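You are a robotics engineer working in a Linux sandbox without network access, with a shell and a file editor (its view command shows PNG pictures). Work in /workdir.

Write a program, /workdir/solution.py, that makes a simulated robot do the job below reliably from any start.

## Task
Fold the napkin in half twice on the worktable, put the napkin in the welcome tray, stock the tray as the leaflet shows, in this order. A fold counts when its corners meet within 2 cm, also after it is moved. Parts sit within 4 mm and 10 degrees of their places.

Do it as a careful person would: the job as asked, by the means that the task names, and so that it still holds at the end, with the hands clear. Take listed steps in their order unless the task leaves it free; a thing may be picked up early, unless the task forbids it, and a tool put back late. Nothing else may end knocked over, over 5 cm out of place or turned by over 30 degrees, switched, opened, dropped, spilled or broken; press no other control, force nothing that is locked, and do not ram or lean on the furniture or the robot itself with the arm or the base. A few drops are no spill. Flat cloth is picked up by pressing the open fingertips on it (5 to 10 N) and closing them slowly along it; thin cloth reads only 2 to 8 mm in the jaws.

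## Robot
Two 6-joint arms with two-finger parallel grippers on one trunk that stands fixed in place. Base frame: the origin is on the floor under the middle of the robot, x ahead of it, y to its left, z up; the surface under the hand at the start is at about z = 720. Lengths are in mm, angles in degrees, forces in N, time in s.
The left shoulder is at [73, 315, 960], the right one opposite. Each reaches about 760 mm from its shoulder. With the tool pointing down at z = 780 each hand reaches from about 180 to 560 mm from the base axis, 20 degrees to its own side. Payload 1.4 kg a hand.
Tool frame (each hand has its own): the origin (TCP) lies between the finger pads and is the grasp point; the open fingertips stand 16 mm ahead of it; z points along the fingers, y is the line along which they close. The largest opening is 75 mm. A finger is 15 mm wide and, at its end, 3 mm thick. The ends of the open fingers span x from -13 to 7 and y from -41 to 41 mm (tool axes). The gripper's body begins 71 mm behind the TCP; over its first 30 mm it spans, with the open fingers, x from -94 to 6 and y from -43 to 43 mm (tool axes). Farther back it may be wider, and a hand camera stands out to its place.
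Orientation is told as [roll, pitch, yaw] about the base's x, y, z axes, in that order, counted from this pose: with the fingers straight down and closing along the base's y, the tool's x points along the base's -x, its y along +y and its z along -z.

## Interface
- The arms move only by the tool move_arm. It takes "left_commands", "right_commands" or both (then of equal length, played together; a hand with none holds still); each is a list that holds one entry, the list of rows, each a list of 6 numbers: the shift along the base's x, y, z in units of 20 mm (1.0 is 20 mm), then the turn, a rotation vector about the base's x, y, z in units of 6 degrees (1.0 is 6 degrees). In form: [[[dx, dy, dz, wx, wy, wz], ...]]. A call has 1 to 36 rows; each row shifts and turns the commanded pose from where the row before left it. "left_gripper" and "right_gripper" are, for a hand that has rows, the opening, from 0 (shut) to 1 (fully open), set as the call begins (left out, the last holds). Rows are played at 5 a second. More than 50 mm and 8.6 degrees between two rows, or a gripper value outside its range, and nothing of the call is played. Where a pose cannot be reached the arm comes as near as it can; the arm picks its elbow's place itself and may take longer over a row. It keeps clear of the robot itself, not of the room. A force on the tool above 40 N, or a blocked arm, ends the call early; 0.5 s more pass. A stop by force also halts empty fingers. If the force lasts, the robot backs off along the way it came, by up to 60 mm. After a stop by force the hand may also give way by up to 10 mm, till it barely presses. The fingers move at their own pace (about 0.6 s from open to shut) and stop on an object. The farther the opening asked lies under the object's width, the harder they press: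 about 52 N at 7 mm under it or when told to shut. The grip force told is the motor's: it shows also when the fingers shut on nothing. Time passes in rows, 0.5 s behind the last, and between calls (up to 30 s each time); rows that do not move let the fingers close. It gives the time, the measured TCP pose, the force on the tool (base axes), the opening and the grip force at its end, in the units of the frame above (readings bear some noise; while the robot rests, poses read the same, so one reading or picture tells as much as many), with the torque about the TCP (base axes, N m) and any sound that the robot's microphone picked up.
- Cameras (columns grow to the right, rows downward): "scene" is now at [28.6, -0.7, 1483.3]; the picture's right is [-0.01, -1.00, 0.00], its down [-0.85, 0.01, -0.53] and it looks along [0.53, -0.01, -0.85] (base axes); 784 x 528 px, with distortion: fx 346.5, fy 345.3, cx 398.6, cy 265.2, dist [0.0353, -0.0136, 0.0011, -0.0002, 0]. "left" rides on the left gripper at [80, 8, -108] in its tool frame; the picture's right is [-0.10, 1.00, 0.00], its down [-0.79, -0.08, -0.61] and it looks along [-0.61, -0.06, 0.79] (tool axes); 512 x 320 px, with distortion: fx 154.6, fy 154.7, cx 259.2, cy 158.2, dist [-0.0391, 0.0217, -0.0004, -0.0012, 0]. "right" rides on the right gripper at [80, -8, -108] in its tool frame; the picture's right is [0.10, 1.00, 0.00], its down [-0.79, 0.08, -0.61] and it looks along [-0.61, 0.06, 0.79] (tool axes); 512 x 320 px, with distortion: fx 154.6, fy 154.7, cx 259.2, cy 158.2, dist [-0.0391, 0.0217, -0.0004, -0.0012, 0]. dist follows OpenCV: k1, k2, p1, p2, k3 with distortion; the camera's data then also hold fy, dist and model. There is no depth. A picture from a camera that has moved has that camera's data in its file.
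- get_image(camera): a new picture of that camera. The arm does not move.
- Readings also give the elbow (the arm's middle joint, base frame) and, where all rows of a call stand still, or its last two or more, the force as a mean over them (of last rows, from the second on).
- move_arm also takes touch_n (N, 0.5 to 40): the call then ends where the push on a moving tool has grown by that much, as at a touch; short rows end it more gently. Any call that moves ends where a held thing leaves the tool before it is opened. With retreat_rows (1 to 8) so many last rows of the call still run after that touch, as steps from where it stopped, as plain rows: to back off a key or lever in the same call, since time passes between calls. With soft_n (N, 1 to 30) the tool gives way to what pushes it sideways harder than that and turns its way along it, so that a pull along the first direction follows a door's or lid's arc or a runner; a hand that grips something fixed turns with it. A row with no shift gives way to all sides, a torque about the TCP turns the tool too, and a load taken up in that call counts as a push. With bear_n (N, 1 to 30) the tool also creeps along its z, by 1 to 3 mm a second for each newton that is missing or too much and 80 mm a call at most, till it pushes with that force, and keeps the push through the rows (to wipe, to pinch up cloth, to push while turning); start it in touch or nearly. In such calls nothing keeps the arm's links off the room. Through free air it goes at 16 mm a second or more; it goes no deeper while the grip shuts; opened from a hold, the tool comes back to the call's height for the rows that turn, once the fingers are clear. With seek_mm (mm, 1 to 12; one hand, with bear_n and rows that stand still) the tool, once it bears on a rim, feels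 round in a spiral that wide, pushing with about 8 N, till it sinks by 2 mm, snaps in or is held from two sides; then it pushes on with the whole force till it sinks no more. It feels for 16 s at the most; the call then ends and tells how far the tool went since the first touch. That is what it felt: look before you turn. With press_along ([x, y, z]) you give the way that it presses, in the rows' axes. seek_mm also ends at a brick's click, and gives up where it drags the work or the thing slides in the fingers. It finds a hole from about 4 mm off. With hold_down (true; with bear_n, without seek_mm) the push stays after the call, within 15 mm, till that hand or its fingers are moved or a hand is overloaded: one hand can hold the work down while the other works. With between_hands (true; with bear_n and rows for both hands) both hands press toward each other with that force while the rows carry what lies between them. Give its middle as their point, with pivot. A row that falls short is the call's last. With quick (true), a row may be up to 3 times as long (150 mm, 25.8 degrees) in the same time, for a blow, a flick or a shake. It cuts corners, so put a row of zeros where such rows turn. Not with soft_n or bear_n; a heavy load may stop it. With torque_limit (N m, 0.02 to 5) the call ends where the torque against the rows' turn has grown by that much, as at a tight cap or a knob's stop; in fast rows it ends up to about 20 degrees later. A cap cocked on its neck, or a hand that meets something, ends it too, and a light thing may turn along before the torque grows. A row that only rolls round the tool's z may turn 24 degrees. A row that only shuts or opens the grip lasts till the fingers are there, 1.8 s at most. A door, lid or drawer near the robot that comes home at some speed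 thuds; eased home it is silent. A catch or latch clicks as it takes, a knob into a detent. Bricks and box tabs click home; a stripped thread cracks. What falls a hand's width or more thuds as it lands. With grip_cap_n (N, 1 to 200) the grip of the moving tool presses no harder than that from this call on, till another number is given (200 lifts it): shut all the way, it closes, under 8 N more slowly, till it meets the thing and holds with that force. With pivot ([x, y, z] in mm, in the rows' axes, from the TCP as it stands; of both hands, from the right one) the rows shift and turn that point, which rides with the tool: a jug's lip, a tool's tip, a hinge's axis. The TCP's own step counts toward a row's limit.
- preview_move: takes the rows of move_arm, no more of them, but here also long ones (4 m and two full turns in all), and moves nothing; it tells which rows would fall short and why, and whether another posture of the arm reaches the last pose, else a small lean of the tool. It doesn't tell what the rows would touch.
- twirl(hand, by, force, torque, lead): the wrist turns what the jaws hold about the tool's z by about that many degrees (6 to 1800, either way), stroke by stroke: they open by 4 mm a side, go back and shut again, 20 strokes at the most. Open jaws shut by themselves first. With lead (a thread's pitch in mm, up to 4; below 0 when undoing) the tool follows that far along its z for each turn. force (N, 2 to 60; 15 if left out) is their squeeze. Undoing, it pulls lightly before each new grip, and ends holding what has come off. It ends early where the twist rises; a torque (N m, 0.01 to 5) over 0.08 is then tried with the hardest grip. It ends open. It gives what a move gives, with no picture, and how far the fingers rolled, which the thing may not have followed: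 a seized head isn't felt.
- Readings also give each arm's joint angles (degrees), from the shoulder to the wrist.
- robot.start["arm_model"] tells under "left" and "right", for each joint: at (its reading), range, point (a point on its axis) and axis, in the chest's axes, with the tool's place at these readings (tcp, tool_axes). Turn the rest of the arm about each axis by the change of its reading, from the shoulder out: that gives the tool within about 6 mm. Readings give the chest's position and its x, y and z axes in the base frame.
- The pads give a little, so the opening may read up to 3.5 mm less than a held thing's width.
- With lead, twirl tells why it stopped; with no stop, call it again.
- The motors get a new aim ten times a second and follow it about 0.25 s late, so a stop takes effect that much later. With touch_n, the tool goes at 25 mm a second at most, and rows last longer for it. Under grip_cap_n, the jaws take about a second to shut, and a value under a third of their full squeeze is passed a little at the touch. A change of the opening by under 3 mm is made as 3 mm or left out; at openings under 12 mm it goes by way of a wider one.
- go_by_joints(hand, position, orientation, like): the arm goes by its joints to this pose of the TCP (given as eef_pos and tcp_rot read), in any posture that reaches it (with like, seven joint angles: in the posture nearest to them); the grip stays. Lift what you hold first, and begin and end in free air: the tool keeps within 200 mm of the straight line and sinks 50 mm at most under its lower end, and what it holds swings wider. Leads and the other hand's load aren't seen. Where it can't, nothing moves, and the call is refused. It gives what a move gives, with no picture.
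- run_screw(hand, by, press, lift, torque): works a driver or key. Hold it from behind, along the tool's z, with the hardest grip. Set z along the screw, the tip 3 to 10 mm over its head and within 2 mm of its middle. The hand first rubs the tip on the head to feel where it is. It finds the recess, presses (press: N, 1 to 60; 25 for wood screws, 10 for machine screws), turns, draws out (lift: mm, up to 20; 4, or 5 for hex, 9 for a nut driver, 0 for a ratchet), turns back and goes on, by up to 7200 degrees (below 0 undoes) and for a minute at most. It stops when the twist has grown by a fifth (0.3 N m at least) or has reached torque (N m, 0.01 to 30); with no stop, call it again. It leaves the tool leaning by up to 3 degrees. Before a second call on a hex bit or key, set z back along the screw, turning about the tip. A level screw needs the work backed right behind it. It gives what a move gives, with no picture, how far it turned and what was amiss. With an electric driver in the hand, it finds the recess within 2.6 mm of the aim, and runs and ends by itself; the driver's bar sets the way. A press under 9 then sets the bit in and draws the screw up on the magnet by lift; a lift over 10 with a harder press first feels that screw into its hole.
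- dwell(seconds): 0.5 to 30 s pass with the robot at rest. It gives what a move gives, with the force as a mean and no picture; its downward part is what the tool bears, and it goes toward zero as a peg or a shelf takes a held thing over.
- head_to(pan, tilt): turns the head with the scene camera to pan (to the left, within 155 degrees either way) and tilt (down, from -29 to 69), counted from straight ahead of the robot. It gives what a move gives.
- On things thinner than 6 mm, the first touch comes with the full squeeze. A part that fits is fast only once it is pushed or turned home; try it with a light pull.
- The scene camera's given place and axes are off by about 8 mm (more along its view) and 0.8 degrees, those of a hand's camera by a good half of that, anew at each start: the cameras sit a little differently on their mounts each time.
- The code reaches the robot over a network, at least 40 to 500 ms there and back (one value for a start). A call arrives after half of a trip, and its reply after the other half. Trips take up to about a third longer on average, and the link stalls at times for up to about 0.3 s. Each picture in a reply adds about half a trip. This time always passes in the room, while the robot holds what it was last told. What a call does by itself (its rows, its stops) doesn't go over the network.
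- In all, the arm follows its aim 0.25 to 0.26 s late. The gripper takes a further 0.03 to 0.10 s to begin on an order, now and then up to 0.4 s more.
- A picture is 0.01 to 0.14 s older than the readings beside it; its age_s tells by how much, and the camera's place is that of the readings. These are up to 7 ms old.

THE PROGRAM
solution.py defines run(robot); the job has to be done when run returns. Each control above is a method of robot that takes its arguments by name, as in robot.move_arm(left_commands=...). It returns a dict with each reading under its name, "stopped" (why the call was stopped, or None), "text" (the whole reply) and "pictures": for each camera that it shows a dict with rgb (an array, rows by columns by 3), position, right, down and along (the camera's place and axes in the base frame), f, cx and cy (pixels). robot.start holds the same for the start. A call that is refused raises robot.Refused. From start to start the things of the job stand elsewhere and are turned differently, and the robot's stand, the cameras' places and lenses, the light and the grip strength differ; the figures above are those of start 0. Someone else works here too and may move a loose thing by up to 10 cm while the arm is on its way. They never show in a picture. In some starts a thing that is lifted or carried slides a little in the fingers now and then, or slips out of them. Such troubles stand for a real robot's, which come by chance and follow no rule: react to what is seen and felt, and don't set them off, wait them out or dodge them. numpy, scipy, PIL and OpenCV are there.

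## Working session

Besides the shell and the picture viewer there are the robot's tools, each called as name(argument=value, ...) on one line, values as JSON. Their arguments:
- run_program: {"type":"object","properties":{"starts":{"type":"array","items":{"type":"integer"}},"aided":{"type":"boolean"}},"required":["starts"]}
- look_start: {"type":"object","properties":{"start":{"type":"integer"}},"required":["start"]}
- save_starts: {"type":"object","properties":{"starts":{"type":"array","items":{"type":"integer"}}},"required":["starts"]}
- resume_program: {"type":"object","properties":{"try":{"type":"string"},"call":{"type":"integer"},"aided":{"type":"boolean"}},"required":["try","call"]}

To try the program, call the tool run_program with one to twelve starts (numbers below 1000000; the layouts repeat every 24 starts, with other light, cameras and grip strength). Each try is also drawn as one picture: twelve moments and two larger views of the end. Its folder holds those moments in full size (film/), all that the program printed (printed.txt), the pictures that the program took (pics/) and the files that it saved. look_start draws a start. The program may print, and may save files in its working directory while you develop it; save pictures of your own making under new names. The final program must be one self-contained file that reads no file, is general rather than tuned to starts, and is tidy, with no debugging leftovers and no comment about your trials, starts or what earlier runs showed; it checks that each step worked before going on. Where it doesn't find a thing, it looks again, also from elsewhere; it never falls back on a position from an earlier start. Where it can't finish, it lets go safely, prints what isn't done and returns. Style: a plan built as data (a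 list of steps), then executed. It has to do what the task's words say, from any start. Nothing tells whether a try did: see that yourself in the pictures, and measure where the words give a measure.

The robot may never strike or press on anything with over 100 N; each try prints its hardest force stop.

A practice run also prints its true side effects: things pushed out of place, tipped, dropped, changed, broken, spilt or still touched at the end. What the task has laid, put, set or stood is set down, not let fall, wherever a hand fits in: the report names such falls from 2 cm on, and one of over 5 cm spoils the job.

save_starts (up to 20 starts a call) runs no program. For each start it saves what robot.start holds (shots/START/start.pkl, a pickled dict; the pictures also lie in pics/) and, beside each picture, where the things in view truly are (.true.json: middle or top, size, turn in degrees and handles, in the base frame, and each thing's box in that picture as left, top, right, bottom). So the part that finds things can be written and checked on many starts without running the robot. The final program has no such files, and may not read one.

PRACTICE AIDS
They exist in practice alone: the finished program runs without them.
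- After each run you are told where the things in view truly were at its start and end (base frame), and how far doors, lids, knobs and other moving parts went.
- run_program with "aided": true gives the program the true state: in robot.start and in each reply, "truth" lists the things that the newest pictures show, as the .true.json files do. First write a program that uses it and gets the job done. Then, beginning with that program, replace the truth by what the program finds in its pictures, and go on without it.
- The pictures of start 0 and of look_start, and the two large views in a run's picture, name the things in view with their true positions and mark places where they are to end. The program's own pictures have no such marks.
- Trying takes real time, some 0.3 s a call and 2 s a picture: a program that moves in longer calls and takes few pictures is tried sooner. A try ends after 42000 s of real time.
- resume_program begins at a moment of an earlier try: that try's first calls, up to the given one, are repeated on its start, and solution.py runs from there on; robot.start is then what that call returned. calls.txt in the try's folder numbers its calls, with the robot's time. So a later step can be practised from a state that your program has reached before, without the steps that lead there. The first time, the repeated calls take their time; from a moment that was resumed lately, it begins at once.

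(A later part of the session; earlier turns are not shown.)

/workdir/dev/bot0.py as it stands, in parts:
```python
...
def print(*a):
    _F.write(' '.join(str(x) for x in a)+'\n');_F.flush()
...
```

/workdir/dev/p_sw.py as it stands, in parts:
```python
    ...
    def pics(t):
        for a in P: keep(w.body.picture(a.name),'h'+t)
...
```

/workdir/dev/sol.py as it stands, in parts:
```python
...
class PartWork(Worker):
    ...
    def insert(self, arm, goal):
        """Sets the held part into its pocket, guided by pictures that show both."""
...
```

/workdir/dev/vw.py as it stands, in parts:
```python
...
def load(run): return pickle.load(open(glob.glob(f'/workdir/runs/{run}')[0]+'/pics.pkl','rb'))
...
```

```bash
cd /workdir/dev; cat src/c_arms.py
```

```text
# ---------------------------------------------------------------- the arms

FULL_OPENING = 75.0
TIP = 16.0
SHORT = 'a hand fell short of its way'
# A joint stops this far short of its command, held by friction.
SLACK = np.radians([0.33, 1.12, 0.88, 0.7, 0.56, 0.62])
# In small steps: how far it stops short after turning back, how far it slips on when it does not,
# and the scatter of both.
SLACK_BACK = np.radians([0.24, 1.04, 0.82, 0.62, 0.55, 0.55])
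SLIP = np.radians([0.02, 0.03, 0.17, 0.14, 0.08, 0.15])
SCATTER_BACK = np.radians([0.11, 0.33, 0.28, 0.2, 0.14, 0.16])
SCATTER_ON = np.radians([0.11, 0.15, 0.2, 0.2, 0.16, 0.15])
# How far a joint gives way, in radians for a newton millimetre.
GIVE = np.radians([0.72, 0.72, 0.72, 3.0, 3.2, 3.0]) / 1000
# The outlines of the two fingertips in the right hand's picture, in pixels from their apexes,
# and where such an apex is on the tool.
TIP_OUTLINES = [np.array([[-1, 4.3], [-3.2, 4.6], [-6.8, 8.1], [-17.2, 20], [-27.7, 28], [-1.1, 28], [-0.2, 20], [-0.2, 4.6]]),
                np.array([[1.3, 4.3], [-0.5, 4.6], [-1.8, 8.3], [-3.2, 12.3], [-3.6, 28], [23.3, 28], [15.3, 20], [3.1, 4.6]])]
TIP_APEXES = np.array([[8.4, -38.8, 17.8], [8.4, 38.8, 17.8]])
# Spheres (x, y, z, radius) in the tool's frame: a shut finger, and the rest of the hand with its camera.
FINGER = np.array([[x, r, z, r] for z, back, r in ((14, 2, 2), (7, -8, 2.3), (0, -14, 2.8), (-10, -22, 3.5), (-20, -29, 4.5),
                                                  (-32, -38, 6), (-46, -58, 8), (-60, -80, 11))
                   for x in np.linspace(back, 7 - r, int((7 - back) / (2 * r + 3)) + 2)])
HAND = np.array([[x, y, -87, 17] for x in (-78, -44, -10) for y in (-28, 0, 28)]
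                + [[-44, 0, -125, 40], [-66, 0, -166, 42], [-22, 0, -166, 42], [-44, 0, -205, 45]]
                + [[25, 0, -135, 12], [55, 0, -125, 12], [86, 0, -116, 21]])


def find_tip(image, outline, expected):
    """The pixel of a fingertip's apex, dark before a bright ground, and how well it matches."""
    apex = np.array([27 if outline[:, 0].mean() < 0 else 16, 4])
    shape = np.zeros((30 * 8, 44 * 8), np.uint8)
    cv2.fillPoly(shape, [np.round((outline + apex + 0.5) * 8 - 0.5).astype(np.int32)], 255)
    shape = blur(cv2.resize(shape, (44, 30), interpolation=cv2.INTER_AREA), 0.9)
    u, v = np.round(expected - apex - 14).astype(int)
    score = cv2.matchTemplate(-np.clip(image[v:v + 58, u:u + 72], 70, 160), shape, cv2.TM_CCOEFF_NORMED)
    _, top, _, at = cv2.minMaxLoc(cv2.resize(score, None, fx=10, fy=10, interpolation=cv2.INTER_CUBIC))
    return np.array([u, v]) + apex + (np.array(at) - 4.5) / 10, top


class Arm:
    """One arm: its readings, and what the pictures have taught about where it truly is."""

    def __init__(self, name, start):
        self.name, self.side = name, (1 if name == 'left' else -1)
        self.chain = Chain(start['arm_model'][name], np.array(start['chest position']))
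        self.update(start)
        self.lag = np.zeros(6)
        camera = View(start['pictures'][name])
        p, R = self.read
        self.camera = camera.placed(R.T @ (camera.p - p), R.T @ camera.R)
        self.mount = np.zeros(3)
        self.backdrops, self.tips = [], [(None, 0.0)] * 2
        self.fixes = []
        self.weights = None
        self.hold = None

    def update(self, reply):
        roll, pitch, yaw = reply[self.name + '_tcp_rot']
        self.read = np.array(reply[self.name + '_eef_pos'], float), tool(yaw, -pitch, roll)
        q = np.radians(reply[self.name + '_joint angles'])[JOINTS]
        exact = self.chain.solve(self.read, -3)
        self.q = exact if exact is not None and np.abs(exact - q).max() < 0.01 else q
        self.opening = reply[self.name + '_opening']
        self.squeeze = reply[self.name + '_finger_force']
        self.force = np.array(reply[self.name + '_contact_force'], float)

    def fit_mount(self, rgb):
        """Shifts the camera on the tool so that the open fingertips are where its pictures show them."""
        self.backdrops.append(rgb[..., 0].astype(np.float32))
        images = self.backdrops[-1], np.percentile(self.backdrops, 85, axis=0).astype(np.float32)
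        outlines = TIP_OUTLINES if self.side < 0 else [o * [-1, 1] for o in TIP_OUTLINES[::-1]]
        for i, expected in enumerate(self.camera.project(TIP_APEXES)):
            found = [find_tip(image, outlines[i], expected) for image in images]
            self.tips[i] = max(found + [self.tips[i]], key=lambda tip: tip[1])
        if self.tip_match > 0.8:
            tips = np.array([uv for uv, _ in self.tips])
            self.mount = least_squares(lambda m: np.r_[(self.camera.moved(m).project(TIP_APEXES) - tips).ravel() / 0.3, m / 5],
                                       np.zeros(3)).x
            self.weights = None

    @property
    def tip_match(self):
        return min(match for _, match in self.tips)

    def _features(self, pose):
        return np.concatenate([pose[0] / 220, pose[1][:, 2] / 0.9, pose[1][:, 0] / 2.0])

    def _plane(self, pose):
        return turn(np.radians(bearing(pose[0] - self.chain.base)) * Z)

    @staticmethod
    def _kernel(a, b):
        d = ((a[:, None] - b[None]) ** 2).sum(-1)
        parts = np.stack([np.ones_like(d), np.exp(-d / 2), np.exp(-d / 0.08)])
        spread = np.array([[6, 7, 0.8]] * 3 + [np.radians([3.5, 1.0, 0.12])] * 3)
        return np.tensordot(spread ** 2, parts, 1)

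    def _learn(self):
        """Gaussian-process regression of the true pose's offset from the read one."""
        fixes, offsets, noise = self.fixes[-80:], [], []
        for age, (read, seen, spread) in enumerate(fixes[::-1]):
            R = seen.R @ self.camera.R.T
            lever = -R @ (self.camera.p + self.mount)
            S = self._plane(read).T
            offsets.append(np.r_[S @ (seen.p + lever - read[0]), S @ turn_of(R @ read[1].T)])
            T = np.block([[S, S @ np.cross(np.eye(3), lever).T], [np.zeros((3, 3)), S]])
            stale = np.r_[[1.0] * 3, np.radians([0.15] * 3)] * min(age, 1)
            noise.append(np.diag(T @ spread @ T.T) * (1 if age else 0.3) + stale ** 2)
        self.places = np.array([self._features(read) for read, _, _ in fixes[::-1]])
        K = self._kernel(self.places, self.places)
        self.weights = np.array([np.linalg.solve(K[k] + np.diag(np.array(noise)[:, k]), np.array(offsets)[:, k])
                                 for k in range(6)])

    def _offset(self, read):
        if not self.fixes:
            return np.zeros(3), np.eye(3)
        if self.weights is None:
            self._learn()
        e = (self._kernel(self._features(read)[None], self.places)[:, 0] * self.weights).sum(1)
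        S = self._plane(read)
        return S @ e[:3], turn(S @ e[3:])

    def to_true(self, read):
        shift, spin = self._offset(read)
        return read[0] + shift, spin @ read[1]

    def to_read(self, pose):
        read = pose
        for _ in range(3):
            shift, spin = self._offset(read)
            read = pose[0] - shift, spin.T @ pose[1]
        return read

    @property
    def pose(self):
        return self.to_true(self.read)

    def joints(self, pose, margin=3.0):
        return self.chain.solve(self.to_read(pose), margin)

    def view_from(self, pose, view):
        return view.placed(pose[0] + pose[1] @ (self.camera.p + self.mount), pose[1] @ self.camera.R)

    def shape(self, q, opening):
        """Spheres that fill the hand and the forearm: their middles and radii."""
        read_p, read_R, P, A = self.chain.frames(q)
        p, R = self.to_true((read_p, read_R))
        fingers = FINGER + [0, opening / 2, 0, 0]
        hand = np.vstack([fingers, fingers * [1, -1, 1, 1], HAND])
        bend = P[3] + 0.73 * turn(0.24 * A[2]) @ (P[2] - P[3])
        links = [*np.linspace(P[3], bend, 5), (bend + P[2]) / 2, P[2], P[4], P[4] + 30 * unit(P[4] - P[5])]
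        return np.vstack([p + hand[:, :3] @ R.T, links]), np.r_[hand[:, 3], 45, 40, 40, 40, 50, 50, 50, 36, 36]

    def own_pixels(self):
        """Where the hand shows in its camera's picture."""
        camera, fingers = self.camera.moved(self.mount), FINGER + [0, self.opening / 2, 0, 0]
        mask = np.zeros(camera.rgb.shape[:2], np.uint8)
        for spheres in (fingers, fingers * [1, -1, 1, 1], HAND[:9]):
            points = spheres[:, None, :3] + spheres[:, None, 3:] * np.vstack([np.eye(3), -np.eye(3)])
            cv2.fillConvexPoly(mask, cv2.convexHull(np.round(camera.project(points.reshape(-1, 3))).astype(np.int32)), 1)
        return mask > 0

    def along_line(self, *poses):
        """The joints' track for straight moves through the poses."""
        track, a = [self.q], self.pose
        for b in poses:
            n = int(max(norm(b[0] - a[0]) / 20, angle_between(a[1], b[1]) / 6)) + 1
            for t in np.arange(1, n + 1) / n:
                q = self.joints(blend(a, b, t), 4.0 if t < 1 else 1.0)
                if q is not None:
                    track.extend(np.linspace(track[-1], q, int(np.abs(q - track[-1]).max() / 0.2) + 2)[1:])
            if q is None:
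                raise Trouble(f'the {self.name} hand cannot reach {b[0].round()}')
            a = b
        return np.array(track)

    def along_joints(self, *stops):
        """The joints' track for even turns through the given joint angles."""
        track = [self.q]
        for q in stops:
            track.extend(np.linspace(track[-1], q, int(np.abs(q - track[-1]).max() / 0.08) + 2)[1:])
        return np.array(track)

    def effort(self, track, pace):
        """For each point of a track, the rows that it takes to get there."""
        poses = [self.chain.pose(q) for q in track]
        steps = [max(norm(b[0] - a[0]) / pace, angle_between(a[1], b[1]) / min(6.0, 0.3 * pace), 1e-6)
                 for a, b in zip(poses, poses[1:])]
        return np.r_[0, np.cumsum(steps)]

    def commands(self, track, pressing, bear):
        """The joint commands that make the joints follow a track in spite of their friction, with the force `bear` on the way."""
        lead = self.lag if pressing else np.clip(self.lag - self.strain(track[0], bear), -1.35 * SLACK, 1.35 * SLACK)
        held, commands = track[0].copy(), [track[0] + self.lag]
        for q in track[1:]:
            moving = np.abs(q - held) > np.radians(0.04)
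            way = np.sign(q - held)
            lead = np.where(moving & (way * lead < 0.7 * SLACK), way * SLACK, lead)
            held = np.where(moving, q, held)
            commands.append(np.clip(q + lead + self.strain(q, bear), self.chain.low + 0.004, self.chain.high - 0.004))
        return np.array(commands)

    def strain(self, q, force):
        """How far the joint commands must lead for the tool to push with a force."""
        if force is None:
            return 0.0
        at, _, P, A = self.chain.frames(q)
        return GIVE * (np.cross(A, at - P) @ force)

    def fine_command(self, goal, stiffness):
        """The joint command for a last small correction. Only joints that do more good than harm take part."""
        p, R = self.to_read(goal)
        at, Rat, P, A = self.chain.frames(self.q)
        J = np.vstack([np.cross(A, at - P).T, A.T]) * stiffness[:, None]
        e = np.r_[p - at, turn_of(R @ Rat.T)] * stiffness
        choices = []
        for used in itertools.product((False, True), repeat=6):
            K = J * used
            step = np.linalg.solve(K.T @ K + 300 * np.eye(6), K.T @ e)
            onward = step * self.lag > 0.6 * SLACK_BACK * np.abs(step)
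            scatter = K * np.where(onward, SCATTER_ON, SCATTER_BACK)
            choices.append((norm(e - K @ step) ** 2 + 0.7 * (scatter ** 2).sum(), step, onward))
        _, step, onward = min(choices, key=lambda c: c[0])
        way = np.sign(step)
        back = way * (SLACK_BACK + 0.5 * np.clip(way * self.lag + SLACK_BACK, -0.006, 0.002))
        lead = np.where(onward, self.lag - way * np.minimum(SLIP, 0.5 * np.abs(step)), back)
        return self.q + step + np.where(step == 0, self.lag, lead)


def resampled(track, marks, at):
    return np.array([np.interp(at, marks, column) for column in track.T]).T


def rows_between(poses):
    return np.array([np.r_[(b[0] - a[0]) / 20, np.degrees(turn_of(b[1] @ a[1].T)) / 6] for a, b in zip(poses, poses[1:])])


class Body:
    """The robot: moves in true poses, and pictures with their true cameras."""

    def __init__(self, robot):
        self.robot = robot
        self.left, self.right = Arm('left', robot.start), Arm('right', robot.start)
        self.arms = (self.left, self.right)

    def call(self, control, **arguments):
        try:
            reply = getattr(self.robot, control)(**arguments)
        except self.robot.Refused as refusal:
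            raise Trouble(f'{control} was refused: {refusal}')
        if 'left_eef_pos' in reply:
            for arm in self.arms:
                arm.update(reply)
        return reply

    def picture(self, camera):
        return View(self.call('get_image', camera=camera)['pictures'][camera])

    def play(self, tracks, pace=35.0, rest=1, grips=None, push=None, bear=None, pressing=False, loaded=False, **options):
        """Plays joint tracks together, at about `pace` mm a row. Returns why they ended early, if they did.

        The forces in `push` are built up in the rows of `rest`. With `pressing` a push that the hands already exert is kept.
        `loaded` hands may be held back by what they touch.
        """
        efforts = {arm: arm.effort(track, pace) for arm, track in tracks.items()}
        n = int(np.ceil(1.2 * max(e[-1] for e in efforts.values())))
        t = np.linspace(0, 1, n + 1)
        t = np.r_[t - 0.1 * np.sin(2 * np.pi * t) * min(1, 6 / n), np.ones(rest)]
        paths = {arm: resampled(track, efforts[arm], t * efforts[arm][-1]) for arm, track in tracks.items()}
        commands = {arm: arm.commands(path, pressing, bear) for arm, path in paths.items()}
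        if push is not None:
            for arm, c in commands.items():
                c[-rest:] += np.linspace(0, 1, rest + 1)[1:, None] * arm.strain(tracks[arm][-1], push[arm])
        while True:
            rows = {arm: rows_between([arm.chain.pose(q) for q in c]) for arm, c in commands.items()}
            too_long = np.flatnonzero(np.any([(np.linalg.norm(r[:, :3], axis=1) > 2.4) | (np.linalg.norm(r[:, 3:], axis=1) > 1.4)
                                              for r in rows.values()], axis=0))
            if not len(too_long):
                break
            commands = {arm: np.insert(c, too_long + 1, (c[too_long] + c[too_long + 1]) / 2, axis=0) for arm, c in commands.items()}
        count = len(next(iter(rows.values())))
        for part in np.array_split(np.arange(count), (count + 35) // 36):
            arguments = {arm.name + '_commands': [r[part].tolist()] for arm, r in rows.items()}
            arguments.update({arm.name + '_gripper': float(np.clip(g / FULL_OPENING, 0, 1)) for arm, g in (grips or {}).items() if arm in tracks})
            reply = self.call('move_arm', **arguments, **options)
            if reply['stopped'] or 'out of reach' in reply['text']:
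                for arm in tracks:
                    arm.lag = np.zeros(6)
                return reply['stopped'] or SHORT
        for arm in tracks:
            arm.lag = commands[arm][-1] - arm.q
            if not pressing and not loaded and bear is None:
                steps = np.diff(paths[arm][max(n - 4, 0):n + 1], axis=0)
                last = steps.sum(0)
                sure = (np.abs(last) > np.radians(1.0)) & (np.abs(steps).sum(0) < 1.01 * np.abs(last))
                give = np.radians(0.3)
                middle, half = np.where(sure, np.sign(last) * SLACK, 0), np.where(sure, give, SLACK + give)
                arm.lag = np.clip(arm.lag, middle - half, middle + half)
        return None

    def follow(self, tracks, **options):
        """Plays joint tracks that have to run to about their end."""
        why = self.play(tracks, **options)
        if why and (why != SHORT or any(norm(arm.chain.pose(track[-1])[0] - arm.read[0]) > 25 for arm, track in tracks.items())):
            raise Trouble(why)

    def move(self, ways, **options):
        """Straight moves through poses, for one arm or both."""
        self.follow({arm: arm.along_line(*poses) for arm, poses in ways.items()}, **options)

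    def settle(self, goals, within=1.0, rounds=4, upright=0.5, degrees=1.5):
        """Small moves until the hands are at their goals. `upright` weighs errors in height."""
        stiffness = np.r_[1, 1, upright, [np.degrees(within / degrees)] * 3]
        for _ in range(rounds):
            errors = {arm: np.r_[goal[0] - arm.pose[0], turn_of(goal[1] @ arm.pose[1].T)] * stiffness
                      for arm, goal in goals.items()}
            commands = {arm: arm.fine_command(goals[arm], stiffness) for arm, e in errors.items()
                        if max(norm(e[:3]), norm(e[3:])) > within}
            arguments = {}
            for arm, command in commands.items():
                path = np.linspace(arm.q + arm.lag, command, 3)
                if np.abs(path[-1] - path[0]).max() > 1e-4:
                    rows = rows_between([arm.chain.pose(q) for q in path[[0, 1, 2, 2]]])
                    arguments[arm.name + '_commands'] = [rows.tolist()]
            if not arguments:
                return
            stopped = self.call('move_arm', **arguments)['stopped']
            for arm, command in commands.items():
                arm.lag = np.zeros(6) if stopped else np.clip(command - arm.q, -2 * SLACK, 2 * SLACK)

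    def grip(self, openings, rows=2, **options):
        arguments = {}
        for arm, opening in openings.items():
            arguments[arm.name + '_commands'] = [[[0.0] * 6] * rows]
            arguments[arm.name + '_gripper'] = float(np.clip(opening / FULL_OPENING, 0, 1))
        return self.call('move_arm', **arguments, **options)

    def look(self, arm, table, covered):
        """A hand's picture with its true camera. Its match with the map teaches the arm where it is."""
        given = self.picture(arm.name)
        R = given.R @ arm.camera.R.T
        read = given.p - R @ arm.camera.p, R
        if arm.opening > FULL_OPENING - 0.5 and len(arm.backdrops) < 16:
            arm.fit_mount(given.rgb)
        guess = arm.view_from(arm.to_true(read), given)
        settled = len(arm.fixes) > 2
        view, fit, spread = table.locate(guess, covered, not arm.fixes)
        if arm.fixes and fit < 0.6 and not settled:
            view, fit, spread = table.locate(guess, covered, True)
        close = norm(view.p - guess.p) < 25 and angle_between(view.R, guess.R) < 3
        self.last_fit = fit, view, guess, spread
        if fit > 0.62 and (close or not settled or fit > 0.8):
            arm.fixes.append((read, view, spread * (0.3 / (1.1 - fit)) ** -2))
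            arm.weights = None
        return arm.view_from(arm.to_true(read), given)
```

```bash
cd /workdir/dev; cat hl.py p_parts1.py pl.py t102.py; cat hs.py | head -80
```

```text
"""logging for the real flow: truth is used for the logs alone"""
from hs import *
import hs
KN={'schnapps flask':FLASK,'cranberry jam jar':CRANBERRY,'apricot jam jar':APRICOT,'little honey jar':HONEY,'pewter cup':CUP,'souvenir cow bell':BELL,'wooden heart':HEART}
OFF=np.zeros(3)
def tpart(kind,near):
    T=[t for t in STATE['truth'] or [] if KN.get(t['name']) is kind and 'centre' in t]
    return min(T,key=lambda t:norm(t['centre']+OFF-near)) if T else None
def perr(p):
    t=tpart(p.kind,p.middle)
    if not t: return '?'
    return f"{p.middle-t['centre']-OFF} tilt {np.degrees(np.arccos(clamp(p.pose[1][2,2]))):.0f}/{t['tilt']}"
def toff(kind,pocket,near):
    t=tpart(kind,near); y=truth('welcome tray')
    if not(t and y): return '?'
    T=Tray(np.array(y['centre'],float),y['yaw']); s=Tray.seat(T.rack,pocket)[0]
    return f"{np.array(t['centre'])-s-kind.height/2*Z} tilt {t['tilt']}"+(f" yaw {wrap(t['yaw']-y['yaw'],180):.0f}" if kind.slab else '')
def part_hooks(w,other=None):
    def hook(tag,*a):
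        if tag=='sight':
            p,s,v=a; log('SIGHT',p.kind.name,'err',perr(s),'moved',s.middle-p.middle,f'score {s.score:.0f} fit {s.fit:.2f}'); STATE['pics'][-1].update(parts=[s],what='sight')
        elif tag=='atpick':
            arm,pick,mv=a; STATE['mv']=mv; log('PICK',arm.name,mv.hold.kind.name,'ypl',ypl(pick.pose[1]),'w',mv.hold.width,'pad',mv.hold.pad[2],'open',pick.opening,f'cost {mv.cost:.1f}','err',arm.pose[0]-pick.pose[0],'goal',mv.goal.pocket,mv.goal.pose[0])
        elif tag=='inhand':
            h,foot,fit,v,pose,hand=a; p=replace(h,foot=foot).part_at(pose)
            log('  inhand',f'fit {fit:.2f}','shift',foot[0]-h.foot[0],'turn',np.degrees(turn_of(foot[1]@h.foot[1].T)),'err',perr(p))
            if STATE['pics'][-1]['view'] is not v: keep(v,'glance',pose=pose)
            STATE['pics'][-1].update(parts=[p],what='inhand',hold=h,hand=hand,tool=pose)
        elif tag=='level': log('  level',a[0])
        elif tag=='rack':
            r,fit,v,b=a; log('  rack',f'fit {fit:.2f}',r[0]-w.tray.rack[0],np.degrees(turn_of(r[1]@w.tray.axes.T))); STATE['pics'][-1].update(rack=r,behind=b,seated=dict(w.seated))
        elif tag=='off': mv=STATE['mv']; log('  OFF',a[0],'true',toff(mv.hold.kind,mv.goal.pocket,a[1].pose[0]),'F',a[1].force)
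        elif tag in('down','seek') and len(a)>1: log('  '+tag.upper(),a[0].pose[0]-a[1][0],'F',a[0].force,a[2]['text'][-200:].replace('\n',' ') if tag=='seek' else '')
        elif tag=='set': log('  SET',a[0].hold.part_at(a[0].pose).pose[0]-a[1][0],'F',a[0].force)
        elif tag=='seated':
            arm,kind,rack,pocket=a; keep(w.glance(arm),'glance',pose=arm.pose,what='seated',rack=rack,kind=kind,pocket=pocket,hand=arm.own_pixels(),seated=dict(w.seated)); log('SEATED',kind.name,toff(kind,pocket,arm.pose[0])); dump()
        elif tag=='trouble': log('TROUBLE',a[0],[l.split('in ')[-1] for l in traceback.format_exc().split('\n') if 'File' in l][-4:]); dump()
        elif other: other(tag,*a)
    sol.HOOK=hook
_obs=Worker.observe
def obs(s):
    t0=time.process_time(); _obs(s); T=[t for t in STATE['truth'] or [] if t['name']=='worktable']
    if T: OFF[:2]=(s.table.low+s.table.high)/2-T[0]['top'][:2]
    y=truth('welcome tray'); STATE['pics'][-1].update(parts=list(map(replace,s.loose)),cloth=s.cloth,tray=s.tray)
    bad=[f'{p.kind.name[:5]} {p.score:.0f} {perr(p)}' for p in s.loose if p.score<SURE or not tpart(p.kind,p.middle) or norm(p.middle-tpart(p.kind,p.middle)['centre']-OFF)>8] if y else [f'{p.kind.name[:5]} {p.score:.0f} {p.middle}' for p in s.loose if p.score<SURE]
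    log(f'OBSERVE cpu {time.process_time()-t0:.1f}',*([ 'tray',(s.tray.centre-y['centre']-OFF)[:2],round(wrap(s.tray.yaw-y['yaw']),1),y['centre'][:2],y['yaw']] if y else []),*bad)
Worker.observe=obs
hs.nap=lambda *a:None
def store(w,name):
    r=w.body.robot; w.body.robot=w.body.last=None; pickle.dump((w.__dict__,OFF),open(name+'.pkl','wb')); w.body.robot=r; log('SAVED',name,'after call',STATE['n'])
def restored(cls,robot,path):
    w=cls.__new__(cls); w.__dict__,OFF[:]=pickle.load(open(path,'rb')); w.body.robot=robot; return w
Kind.__reduce__=lambda k:(kind_named,(k.name,))
def kind_named(n): return [k for k in KN.values() if k.name==n][0]
import sys; sys.path.insert(0,'/workdir/dev')
from hl import *
class Job(NapkinWork,PartWork): pass
STEPS=[(FLASK,0),(HONEY,3),(APRICOT,2),(CRANBERRY,1),(HEART,6),(BELL,5),(CUP,4),(CUP,7)]
def heap_away(w):
    c=w.see_cloth(); A=w.right
    Q=w.choose_pinches({A:Pinch(c.middle,0,70,press=6)},80); w.pinch(Q,60)
    R=A.pose[1]; bed=w.tray.bed
    w.carry([{A:(at_height(nib_of(A.pose),900),R)},{A:(at_height(bed,900),R)},{A:(at_height(bed,750),R)}],pace=30,loaded=True); w.let_go([A],70)
@guarded
def run(robot):
    w=Job(robot); part_hooks(w); w.survey([k for k,_ in STEPS])
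    try: heap_away(w)
    except Trouble as e: log('heap',e)
    for k,p in STEPS:
        if time.time()-STATE['t0']>LIMIT: break
        store(w,f'before{p}')
        try: w.stock(k,p)
        except Trouble as e: log('FAIL',k.name,e)
    w.observe()
LIMIT=900
import sys,re,glob
for r in sys.argv[1:]:
  for f in sorted(glob.glob(f'/workdir/runs/{r}*/log.txt')):
    print('==',f.split('/')[3]); out=[]
    for l in open(f):
        l=re.sub(r' +',' ',l.strip()).replace('[ ','[').replace(' ]',']'); m=re.match(r'\[(\d+) (\d+)s (\d+)r\] (.*)',l)
        if not m: out.append(l[:120]) if 'Error' in l or 'sol.py' in l else 0; continue
        n,b=m[1],m[4]; num=[float(x) for x in re.findall(r'-?\d+\.?\d*',b)]
        if b.startswith('SIGHT'):
            if len(num)<8 or max(map(abs,num[:3]))>4.5 or num[-2]*num[-1]<400 or abs(num[3]-num[4])>6: out.append(f'{n} '+b)
        elif b.startswith('PICK'): out.append(f"\n{n} "+re.sub(r' (pad|open|err|goal) .*?(?= [a-z]+ |$)','',b[5:])+(' >P' if 'goal None' not in b else ''))
        elif b.startswith('inhand'):
            if num[0]<.5 or max(map(abs,num[1:4]))>5 or max(map(abs,num[4:7]))>6 or (len(num)>11 and abs(num[10]-num[11])>6): out.append(b)
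        elif b.startswith('rack'):
            if num[0]<.6: out.append(b)
        elif b.startswith('OFF'): off=b.split(' tilt')[0]
        elif b.startswith(('DOWN','SEEK')): out.append((off+' ' if b[0]=='D' and num[2]>4 else '')+b.split(' F ')[0])
        elif b.startswith('OBSERVE'):
            if len(num)>7: out.append(f'{n} '+b)
        elif b.startswith('SET'):
            if abs(num[2])>4.5: out.append(b)
        elif b.startswith(('TROUBLE','SEATED','FAIL','stopped','!','heap')) and 'since the first' not in b: out.append(b)
    print(' ; '.join(out).replace('; \n','\n')[:int(sys.argv[0] and 5000)])
from pv import *
import hl
def crop(p,size=250):
    v=p['view']; q=p['parts'][0]; h=p['hold']; im=v.rgb.copy(); im[p['hand']&~shrink(p['hand'],1)]=(0,255,0)
    w=copy.copy(v); w.rgb=im
    return over(w,q.kind,q.pose,size,label=f"{p['n']} {q.kind.name}",more=[h.part_at(p['tool']).pose])
if __name__=='__main__':
    ims=[]
    for r in sys.argv[1:]:
        P=[p for p in load(r) if p.get('what')=='inhand']; last=None
        for p in P:
            if last is None or p['n']-last>9 or p['n'] in(109,): ims.append(crop(p))
            last=p['n']
    sheet(ims[:24],6)
"""dev harness: logging wrappers round the built module"""
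import sys,pickle,time,os,traceback
sys.path.insert(0,'/workdir/dev')
import sol
from sol import *
np.set_printoptions(precision=1,suppress=True,linewidth=200)
_F=None; STATE=dict(n=0,t=0,truth=None,t0=time.time(),pics=[])
def log(*a):
    global _F
    if _F is None: _F=open('log.txt','w')
    _F.write(f"[{STATE['n']} {STATE['t']:.0f}s {time.time()-STATE['t0']:.0f}r] "+' '.join(str(x) for x in a)+'\n');_F.flush()
_call=Body.call
def call(self,control,**k):
    r=_call(self,control,**k); STATE['n']+=1; self.last=r if 'left_eef_pos' in r else getattr(self,'last',None); STATE['t']=r.get('time_s',STATE['t'])
    if r.get('truth') is not None: STATE['truth']=r['truth']
    if control!='preview_move':
      for l in r['text'].split('\n'):
        if any(w in l for w in('reach','sound','touch','left the','slip','heard')): log('   !',l[:160])
    if r['stopped']: log('   stopped',r['stopped'])
    return r
Body.call=call
def truth(name):
    T=[t for t in STATE['truth'] or [] if t['name']==name and 'centre' in t]
    return T[0] if T else None
def ypl(R):
    a=Rotation.from_matrix(R@DOWN.T).as_euler('xyz',degrees=True); return np.array([a[2],-a[1],a[0]])
def keep(view,tag,**k):
    STATE['pics'].append(dict(n=STATE['n'],view=view,tag=tag,truth=STATE['truth'],**k))
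_look=Body.look
def look(self,arm,*a,**k):
    v=_look(self,arm,*a,**k); fit,w,g,sp=self.last_fit
    log(f'  look {arm.name} fit {fit:.2f} innov',w.p-g.p,np.degrees(turn_of(w.R@g.R.T)),'resid',w.p-v.p,'at',arm.pose[0],ypl(arm.pose[1]),'mount',arm.mount,f'{arm.tip_match:.2f}')
    keep(v,arm.name,pose=arm.pose,read=arm.read,opening=arm.opening,fit=fit,raw=w)
    return v
Body.look=look
def dump(): pickle.dump(STATE['pics'],open('pics.pkl','wb'))
def guarded(f):
    def run(robot):
        if 'arm_model' not in robot.start:
            pass
        try: f(robot)
        except Exception: log(traceback.format_exc()); print('EXC',traceback.format_exc()[-300:])
        finally: dump()
    return run

def setup(robot):
    """aided dev start: park, level, map in the true frame"""
    b=Body(robot)
    b.play({a:a.along_joints(a.joints(park(a))) for a in b.arms}); b.call('head_to',pan=0,tilt=58)
    head,mid=level_on_table(b.picture('scene'))
    off=flat(mid-[t for t in STATE['truth'] if t['name']=='worktable'][0]['top'][:2]); log('map off',off)
    head=head.moved(-off); M=TableMap(mid-off[:2])
    t=truth('welcome tray'); d=(M.points-t['centre'])@turn(np.radians(t['yaw'])*Z)
    cov=(abs(d[...,0])<140)&(abs(d[...,1])<200); M.add(head,cov)
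    return b,head,M,cov
def park(a): return np.array([150,a.side*555,1000.]),tool(a.side*70,10)
def startno(): return int(os.getcwd().split('start')[-1])

def tsolids():
    if STATE.get('sid') is not STATE['all']: STATE['sid']=STATE['all']; STATE['sol']=_tsolids()
    return STATE['sol']
def _tsolids():
    out=[]
    for t in STATE['all']:
        if 'centre' in t and 'size' in t and t['name']!='napkin':
            R=turn(np.radians(t['yaw'])*Z); h=np.array(t['size'])/2; c=np.array(t['centre'])
            if t.get('tilt',0)>45: h=np.array([h[2],h[2],h[0]]) if 'flask' not in t['name'] else np.array([45,45,20])
            if t['name']=='welcome tray': out+=Tray(c,t['yaw']).solids(); continue
            if 'leaflet' in t['name']: out.append(Solid(c+[50,0,0],R,h-[0,50,0])); continue
            out.append(Solid(c,R,h))
    return out
def aided(cls,robot):
    class W(cls):
        def things(s): return tsolids()
    globals()['W']=W; W.__qualname__='W'; W.__module__='hs'
    w=W(robot); w.park(); w.body.call('head_to',pan=0,tilt=58)
    head,mid=level_on_table(w.body.picture('scene')); STATE['all']=STATE['truth']
    off=flat(mid-[t for t in STATE['truth'] if t['name']=='worktable'][0]['top'][:2]); log('map off',off)
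    w.head=head.moved(-off); w.table=M=TableMap(mid-off[:2])
    t=truth('welcome tray'); d=(M.points-t['centre'])@turn(np.radians(t['yaw'])*Z)
```

```bash
cd /workdir/dev; cat pv.py vw.py | head -70; ls /workdir/runs | tail -5; ls /workdir/runs/082*810; python - <<'E'
import sys; sys.path.insert(0,'/workdir/dev')
from pv import *
import hl,glob
for r in sorted(glob.glob('/workdir/runs/082*')):
    P=pickle.load(open(r+'/pics.pkl','rb'))
    print(r,len(P),[ (p['n'],p['hold'].kind.name[:4]) for p in P if p.get('what')=='inhand'])
print([t for t in P[-1]['truth'] if 'jar' in t['name']][0])
E
```

```text
"""truth poses of parts and overlays"""
from vw import *
KN={'schnapps flask':FLASK,'cranberry jam jar':CRANBERRY,'apricot jam jar':APRICOT,'little honey jar':HONEY,'pewter cup':CUP,'souvenir cow bell':BELL,'wooden heart':HEART}
RUNS=[192,193,195,196,197,202,206,207,208,210,214,215]
def tposes(t):
    k=KN[t['name']]; c=np.array(t['centre'],float); out=[]
    for s in ((1,-1) if t['tilt']>45 else (1,)):
        R=turn(np.radians(t['yaw'])*Z)@turn(np.radians(s*t['tilt'])*X); out.append((c-R[:,2]*k.height/2,R))
    return out
def table_of(P):
    p=[p for p in P if p['tag']=='scene' and p.get('about')=='survey'][0]
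    M=TableMap(np.array([t for t in p['truth'] if t['name']=='worktable'][0]['top'][:2])); t=tr(p,'welcome tray')
    d=(M.points-t['centre'])@turn(np.radians(t['yaw'])*Z); M.add(p['view'],(abs(d[...,0])<122)&(abs(d[...,1])<186)); return M,p
def over(v,kind,pose,size=200,span=None,label='',more=()):
    c=pose[0]+pose[1][:,2]*getattr(kind,'height',0)/2; u=v.project(c); span=span or int(v.K[0,0]*max(85,kind.height*1.2)/((c-v.p)@v.R[:,2])); span+=span%2==0
    im=cv2.resize(cv2.getRectSubPix(v.rgb,(span,span),(float(u[0]),float(u[1]))),(size,size),interpolation=cv2.INTER_CUBIC)
    for ps,col in [(pose,(0,255,255))]+[(m,(0,0,255)) for m in more]:
        E=kind.edges((v.p-ps[0])@ps[1])
        for q in (v.project(ps[0]+E[:,0]@ps[1].T)-u)*size/span+(size-1)/2:
            if 0<=q[0]<size-1 and 0<=q[1]<size-1: im[int(q[1]+.5),int(q[0]+.5)]=col
    cv2.putText(im,label,(2,11),0,.4,(0,60,0),1); return im
import json
_ALL={}
def layout(n):
    """union of the true things of a layout over all saved pictures"""
    n%=24
    if n not in _ALL:
        out=[]
        for f in sorted(glob.glob('/workdir/shots/*/pics/000_*.true.json')):
            if int(f.split('/')[3])%24!=n: continue
            T=json.load(open(f)); T=T if isinstance(T,list) else T['things']
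            for t in T:
                if not any(o['name']==t['name'] and o.get('centre')==t.get('centre') for o in out): out.append(t)
        _ALL[n]=out
    return _ALL[n]
def tl(n,name):
    T=[t for t in layout(n) if t['name']==name and 'centre' in t]; return T[0] if T else None
def pic(f):
    j=json.load(open(f[:-4]+'.json')); j['rgb']=cv2.imread(f)[...,::-1].copy(); return j
def fixv(v):
    c=np.array([430,-20,720.]); return v.placed(c+(v.p-c)*1.0115,v.R)
def load40(r):
    P=load(f'040_start{r}')
    for p in P:
        if 'pose' in p: p['pose']=(p['pose'][0]+fixv(p['view']).p-p['view'].p,p['pose'][1])
        p['view']=fixv(p['view'])
    return P
import sys,pickle,glob; sys.path.insert(0,'/workdir/dev')
from sol import *
def load(run): return pickle.load(open(glob.glob(f'/workdir/runs/{run}')[0]+'/pics.pkl','rb'))
def tr(p,name):
    T=[t for t in p['truth'] or [] if t['name']==name and 'centre' in t]; return T[0] if T else None
def top(p,c,half=200,res=1.0,z=722,label='',mark=True):
    s=np.arange(half,-half,-res); x,y=np.meshgrid(c[0]+s,c[1]+s,indexing='ij'); v=p['view']
    P=np.stack([x,y,np.full(x.shape,z)],-1); uv=v.project(P)
    im=cv2.remap(v.rgb,uv[...,0].astype('f4'),uv[...,1].astype('f4'),cv2.INTER_CUBIC)
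    t=tr(p,'napkin')
    if t and mark:
        for i,k in enumerate(t['own_corners']):
            k=v.p+(np.array(k)-v.p)*(z-v.p[2])/(k[2]-v.p[2]); q=(int((c[1]+half-k[1])/res),int((c[0]+half-k[0])/res))
            cv2.circle(im,q,3,(0,0,255),-1); cv2.putText(im,str(i),(q[0]+5,q[1]),0,.5,(0,0,255),1)
    cv2.putText(im,label,(3,14),0,.5,(0,90,0),2); return im
def sheet(ims,cols,out='/workdir/dev/a.png'):
    h=max(i.shape[0] for i in ims);w=max(i.shape[1] for i in ims); W=np.zeros((h*((len(ims)+cols-1)//cols),w*cols,3),np.uint8)
    for k,i in enumerate(ims): W[k//cols*h:k//cols*h+i.shape[0],k%cols*w:k%cols*w+i.shape[1]]=i
    cv2.imwrite(out,W[...,::-1])
081_start722
082_start810
082_start816
082_start818
082_start831
before0.pkl
before1.pkl
before2.pkl
before3.pkl
before5.pkl
before6.pkl
calls.txt
film
film.png
log.txt
pics
pics.pkl
printed.txt
solution.py
/workdir/runs/082_start810 99 [(41, 'flas'), (56, 'flas'), (61, 'flas'), (65, 'flas'), (66, 'flas'), (82, 'hone'), (84, 'hone'), (100, 'hone'), (105, 'hone'), (109, 'hone'), (113, 'hone'), (116, 'hone'), (118, 'hone'), (135, 'hone'), (137, 'hone'), (142, 'hone'), (146, 'hone'), (150, 'hone'), (156, 'hone'), (160, 'hone'), (178, 'apri'), (183, 'apri'), (184, 'apri'), (185, 'apri'), (201, 'cran'), (203, 'cran'), (222, 'cran'), (238, 'cran'), (240, 'cran'), (245, 'cran'), (247, 'cran'), (253, 'cran'), (257, 'cran'), (258, 'cran'), (275, 'hear'), (292, 'hear'), (297, 'hear'), (298, 'hear'), (299, 'hear'), (314, 'bell'), (331, 'bell'), (333, 'bell'), (335, 'bell'), (338, 'bell'), (340, 'bell'), (357, 'bell'), (360, 'bell'), (362, 'bell'), (377, 'bell'), (382, 'bell'), (385, 'bell'), (388, 'bell')]
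/workdir/runs/082_start816 77 [(37, 'flas'), (53, 'flas'), (58, 'flas'), (62, 'flas'), (78, 'hone'), (80, 'hone'), (82, 'hone'), (98, 'hone'), (100, 'hone'), (102, 'hone'), (105, 'hone'), (133, 'hone'), (138, 'hone'), (142, 'hone'), (161, 'apri'), (179, 'apri'), (181, 'apri'), (186, 'apri'), (190, 'apri'), (194, 'apri'), (200, 'apri'), (219, 'cran'), (236, 'cran'), (251, 'cran'), (254, 'cran'), (271, 'cran'), (274, 'cran'), (290, 'cran'), (293, 'cran'), (309, 'cran'), (312, 'cran'), (328, 'cran'), (333, 'cran'), (337, 'cran')]
/workdir/runs/082_start818 15 [(41, 'flas'), (57, 'flas')]
/workdir/runs/082_start831 25 [(39, 'flas'), (54, 'flas'), (59, 'flas'), (63, 'flas'), (64, 'flas'), (69, 'flas'), (73, 'flas'), (92, 'hone')]
{'name': 'cranberry jam jar', 'centre': [474.0, 312.0, 753.0], 'size': [40.0, 40.0, 48.0], 'yaw': -102.0, 'tilt': 0, 'foot_top_z': [729.0, 777.0]}
```

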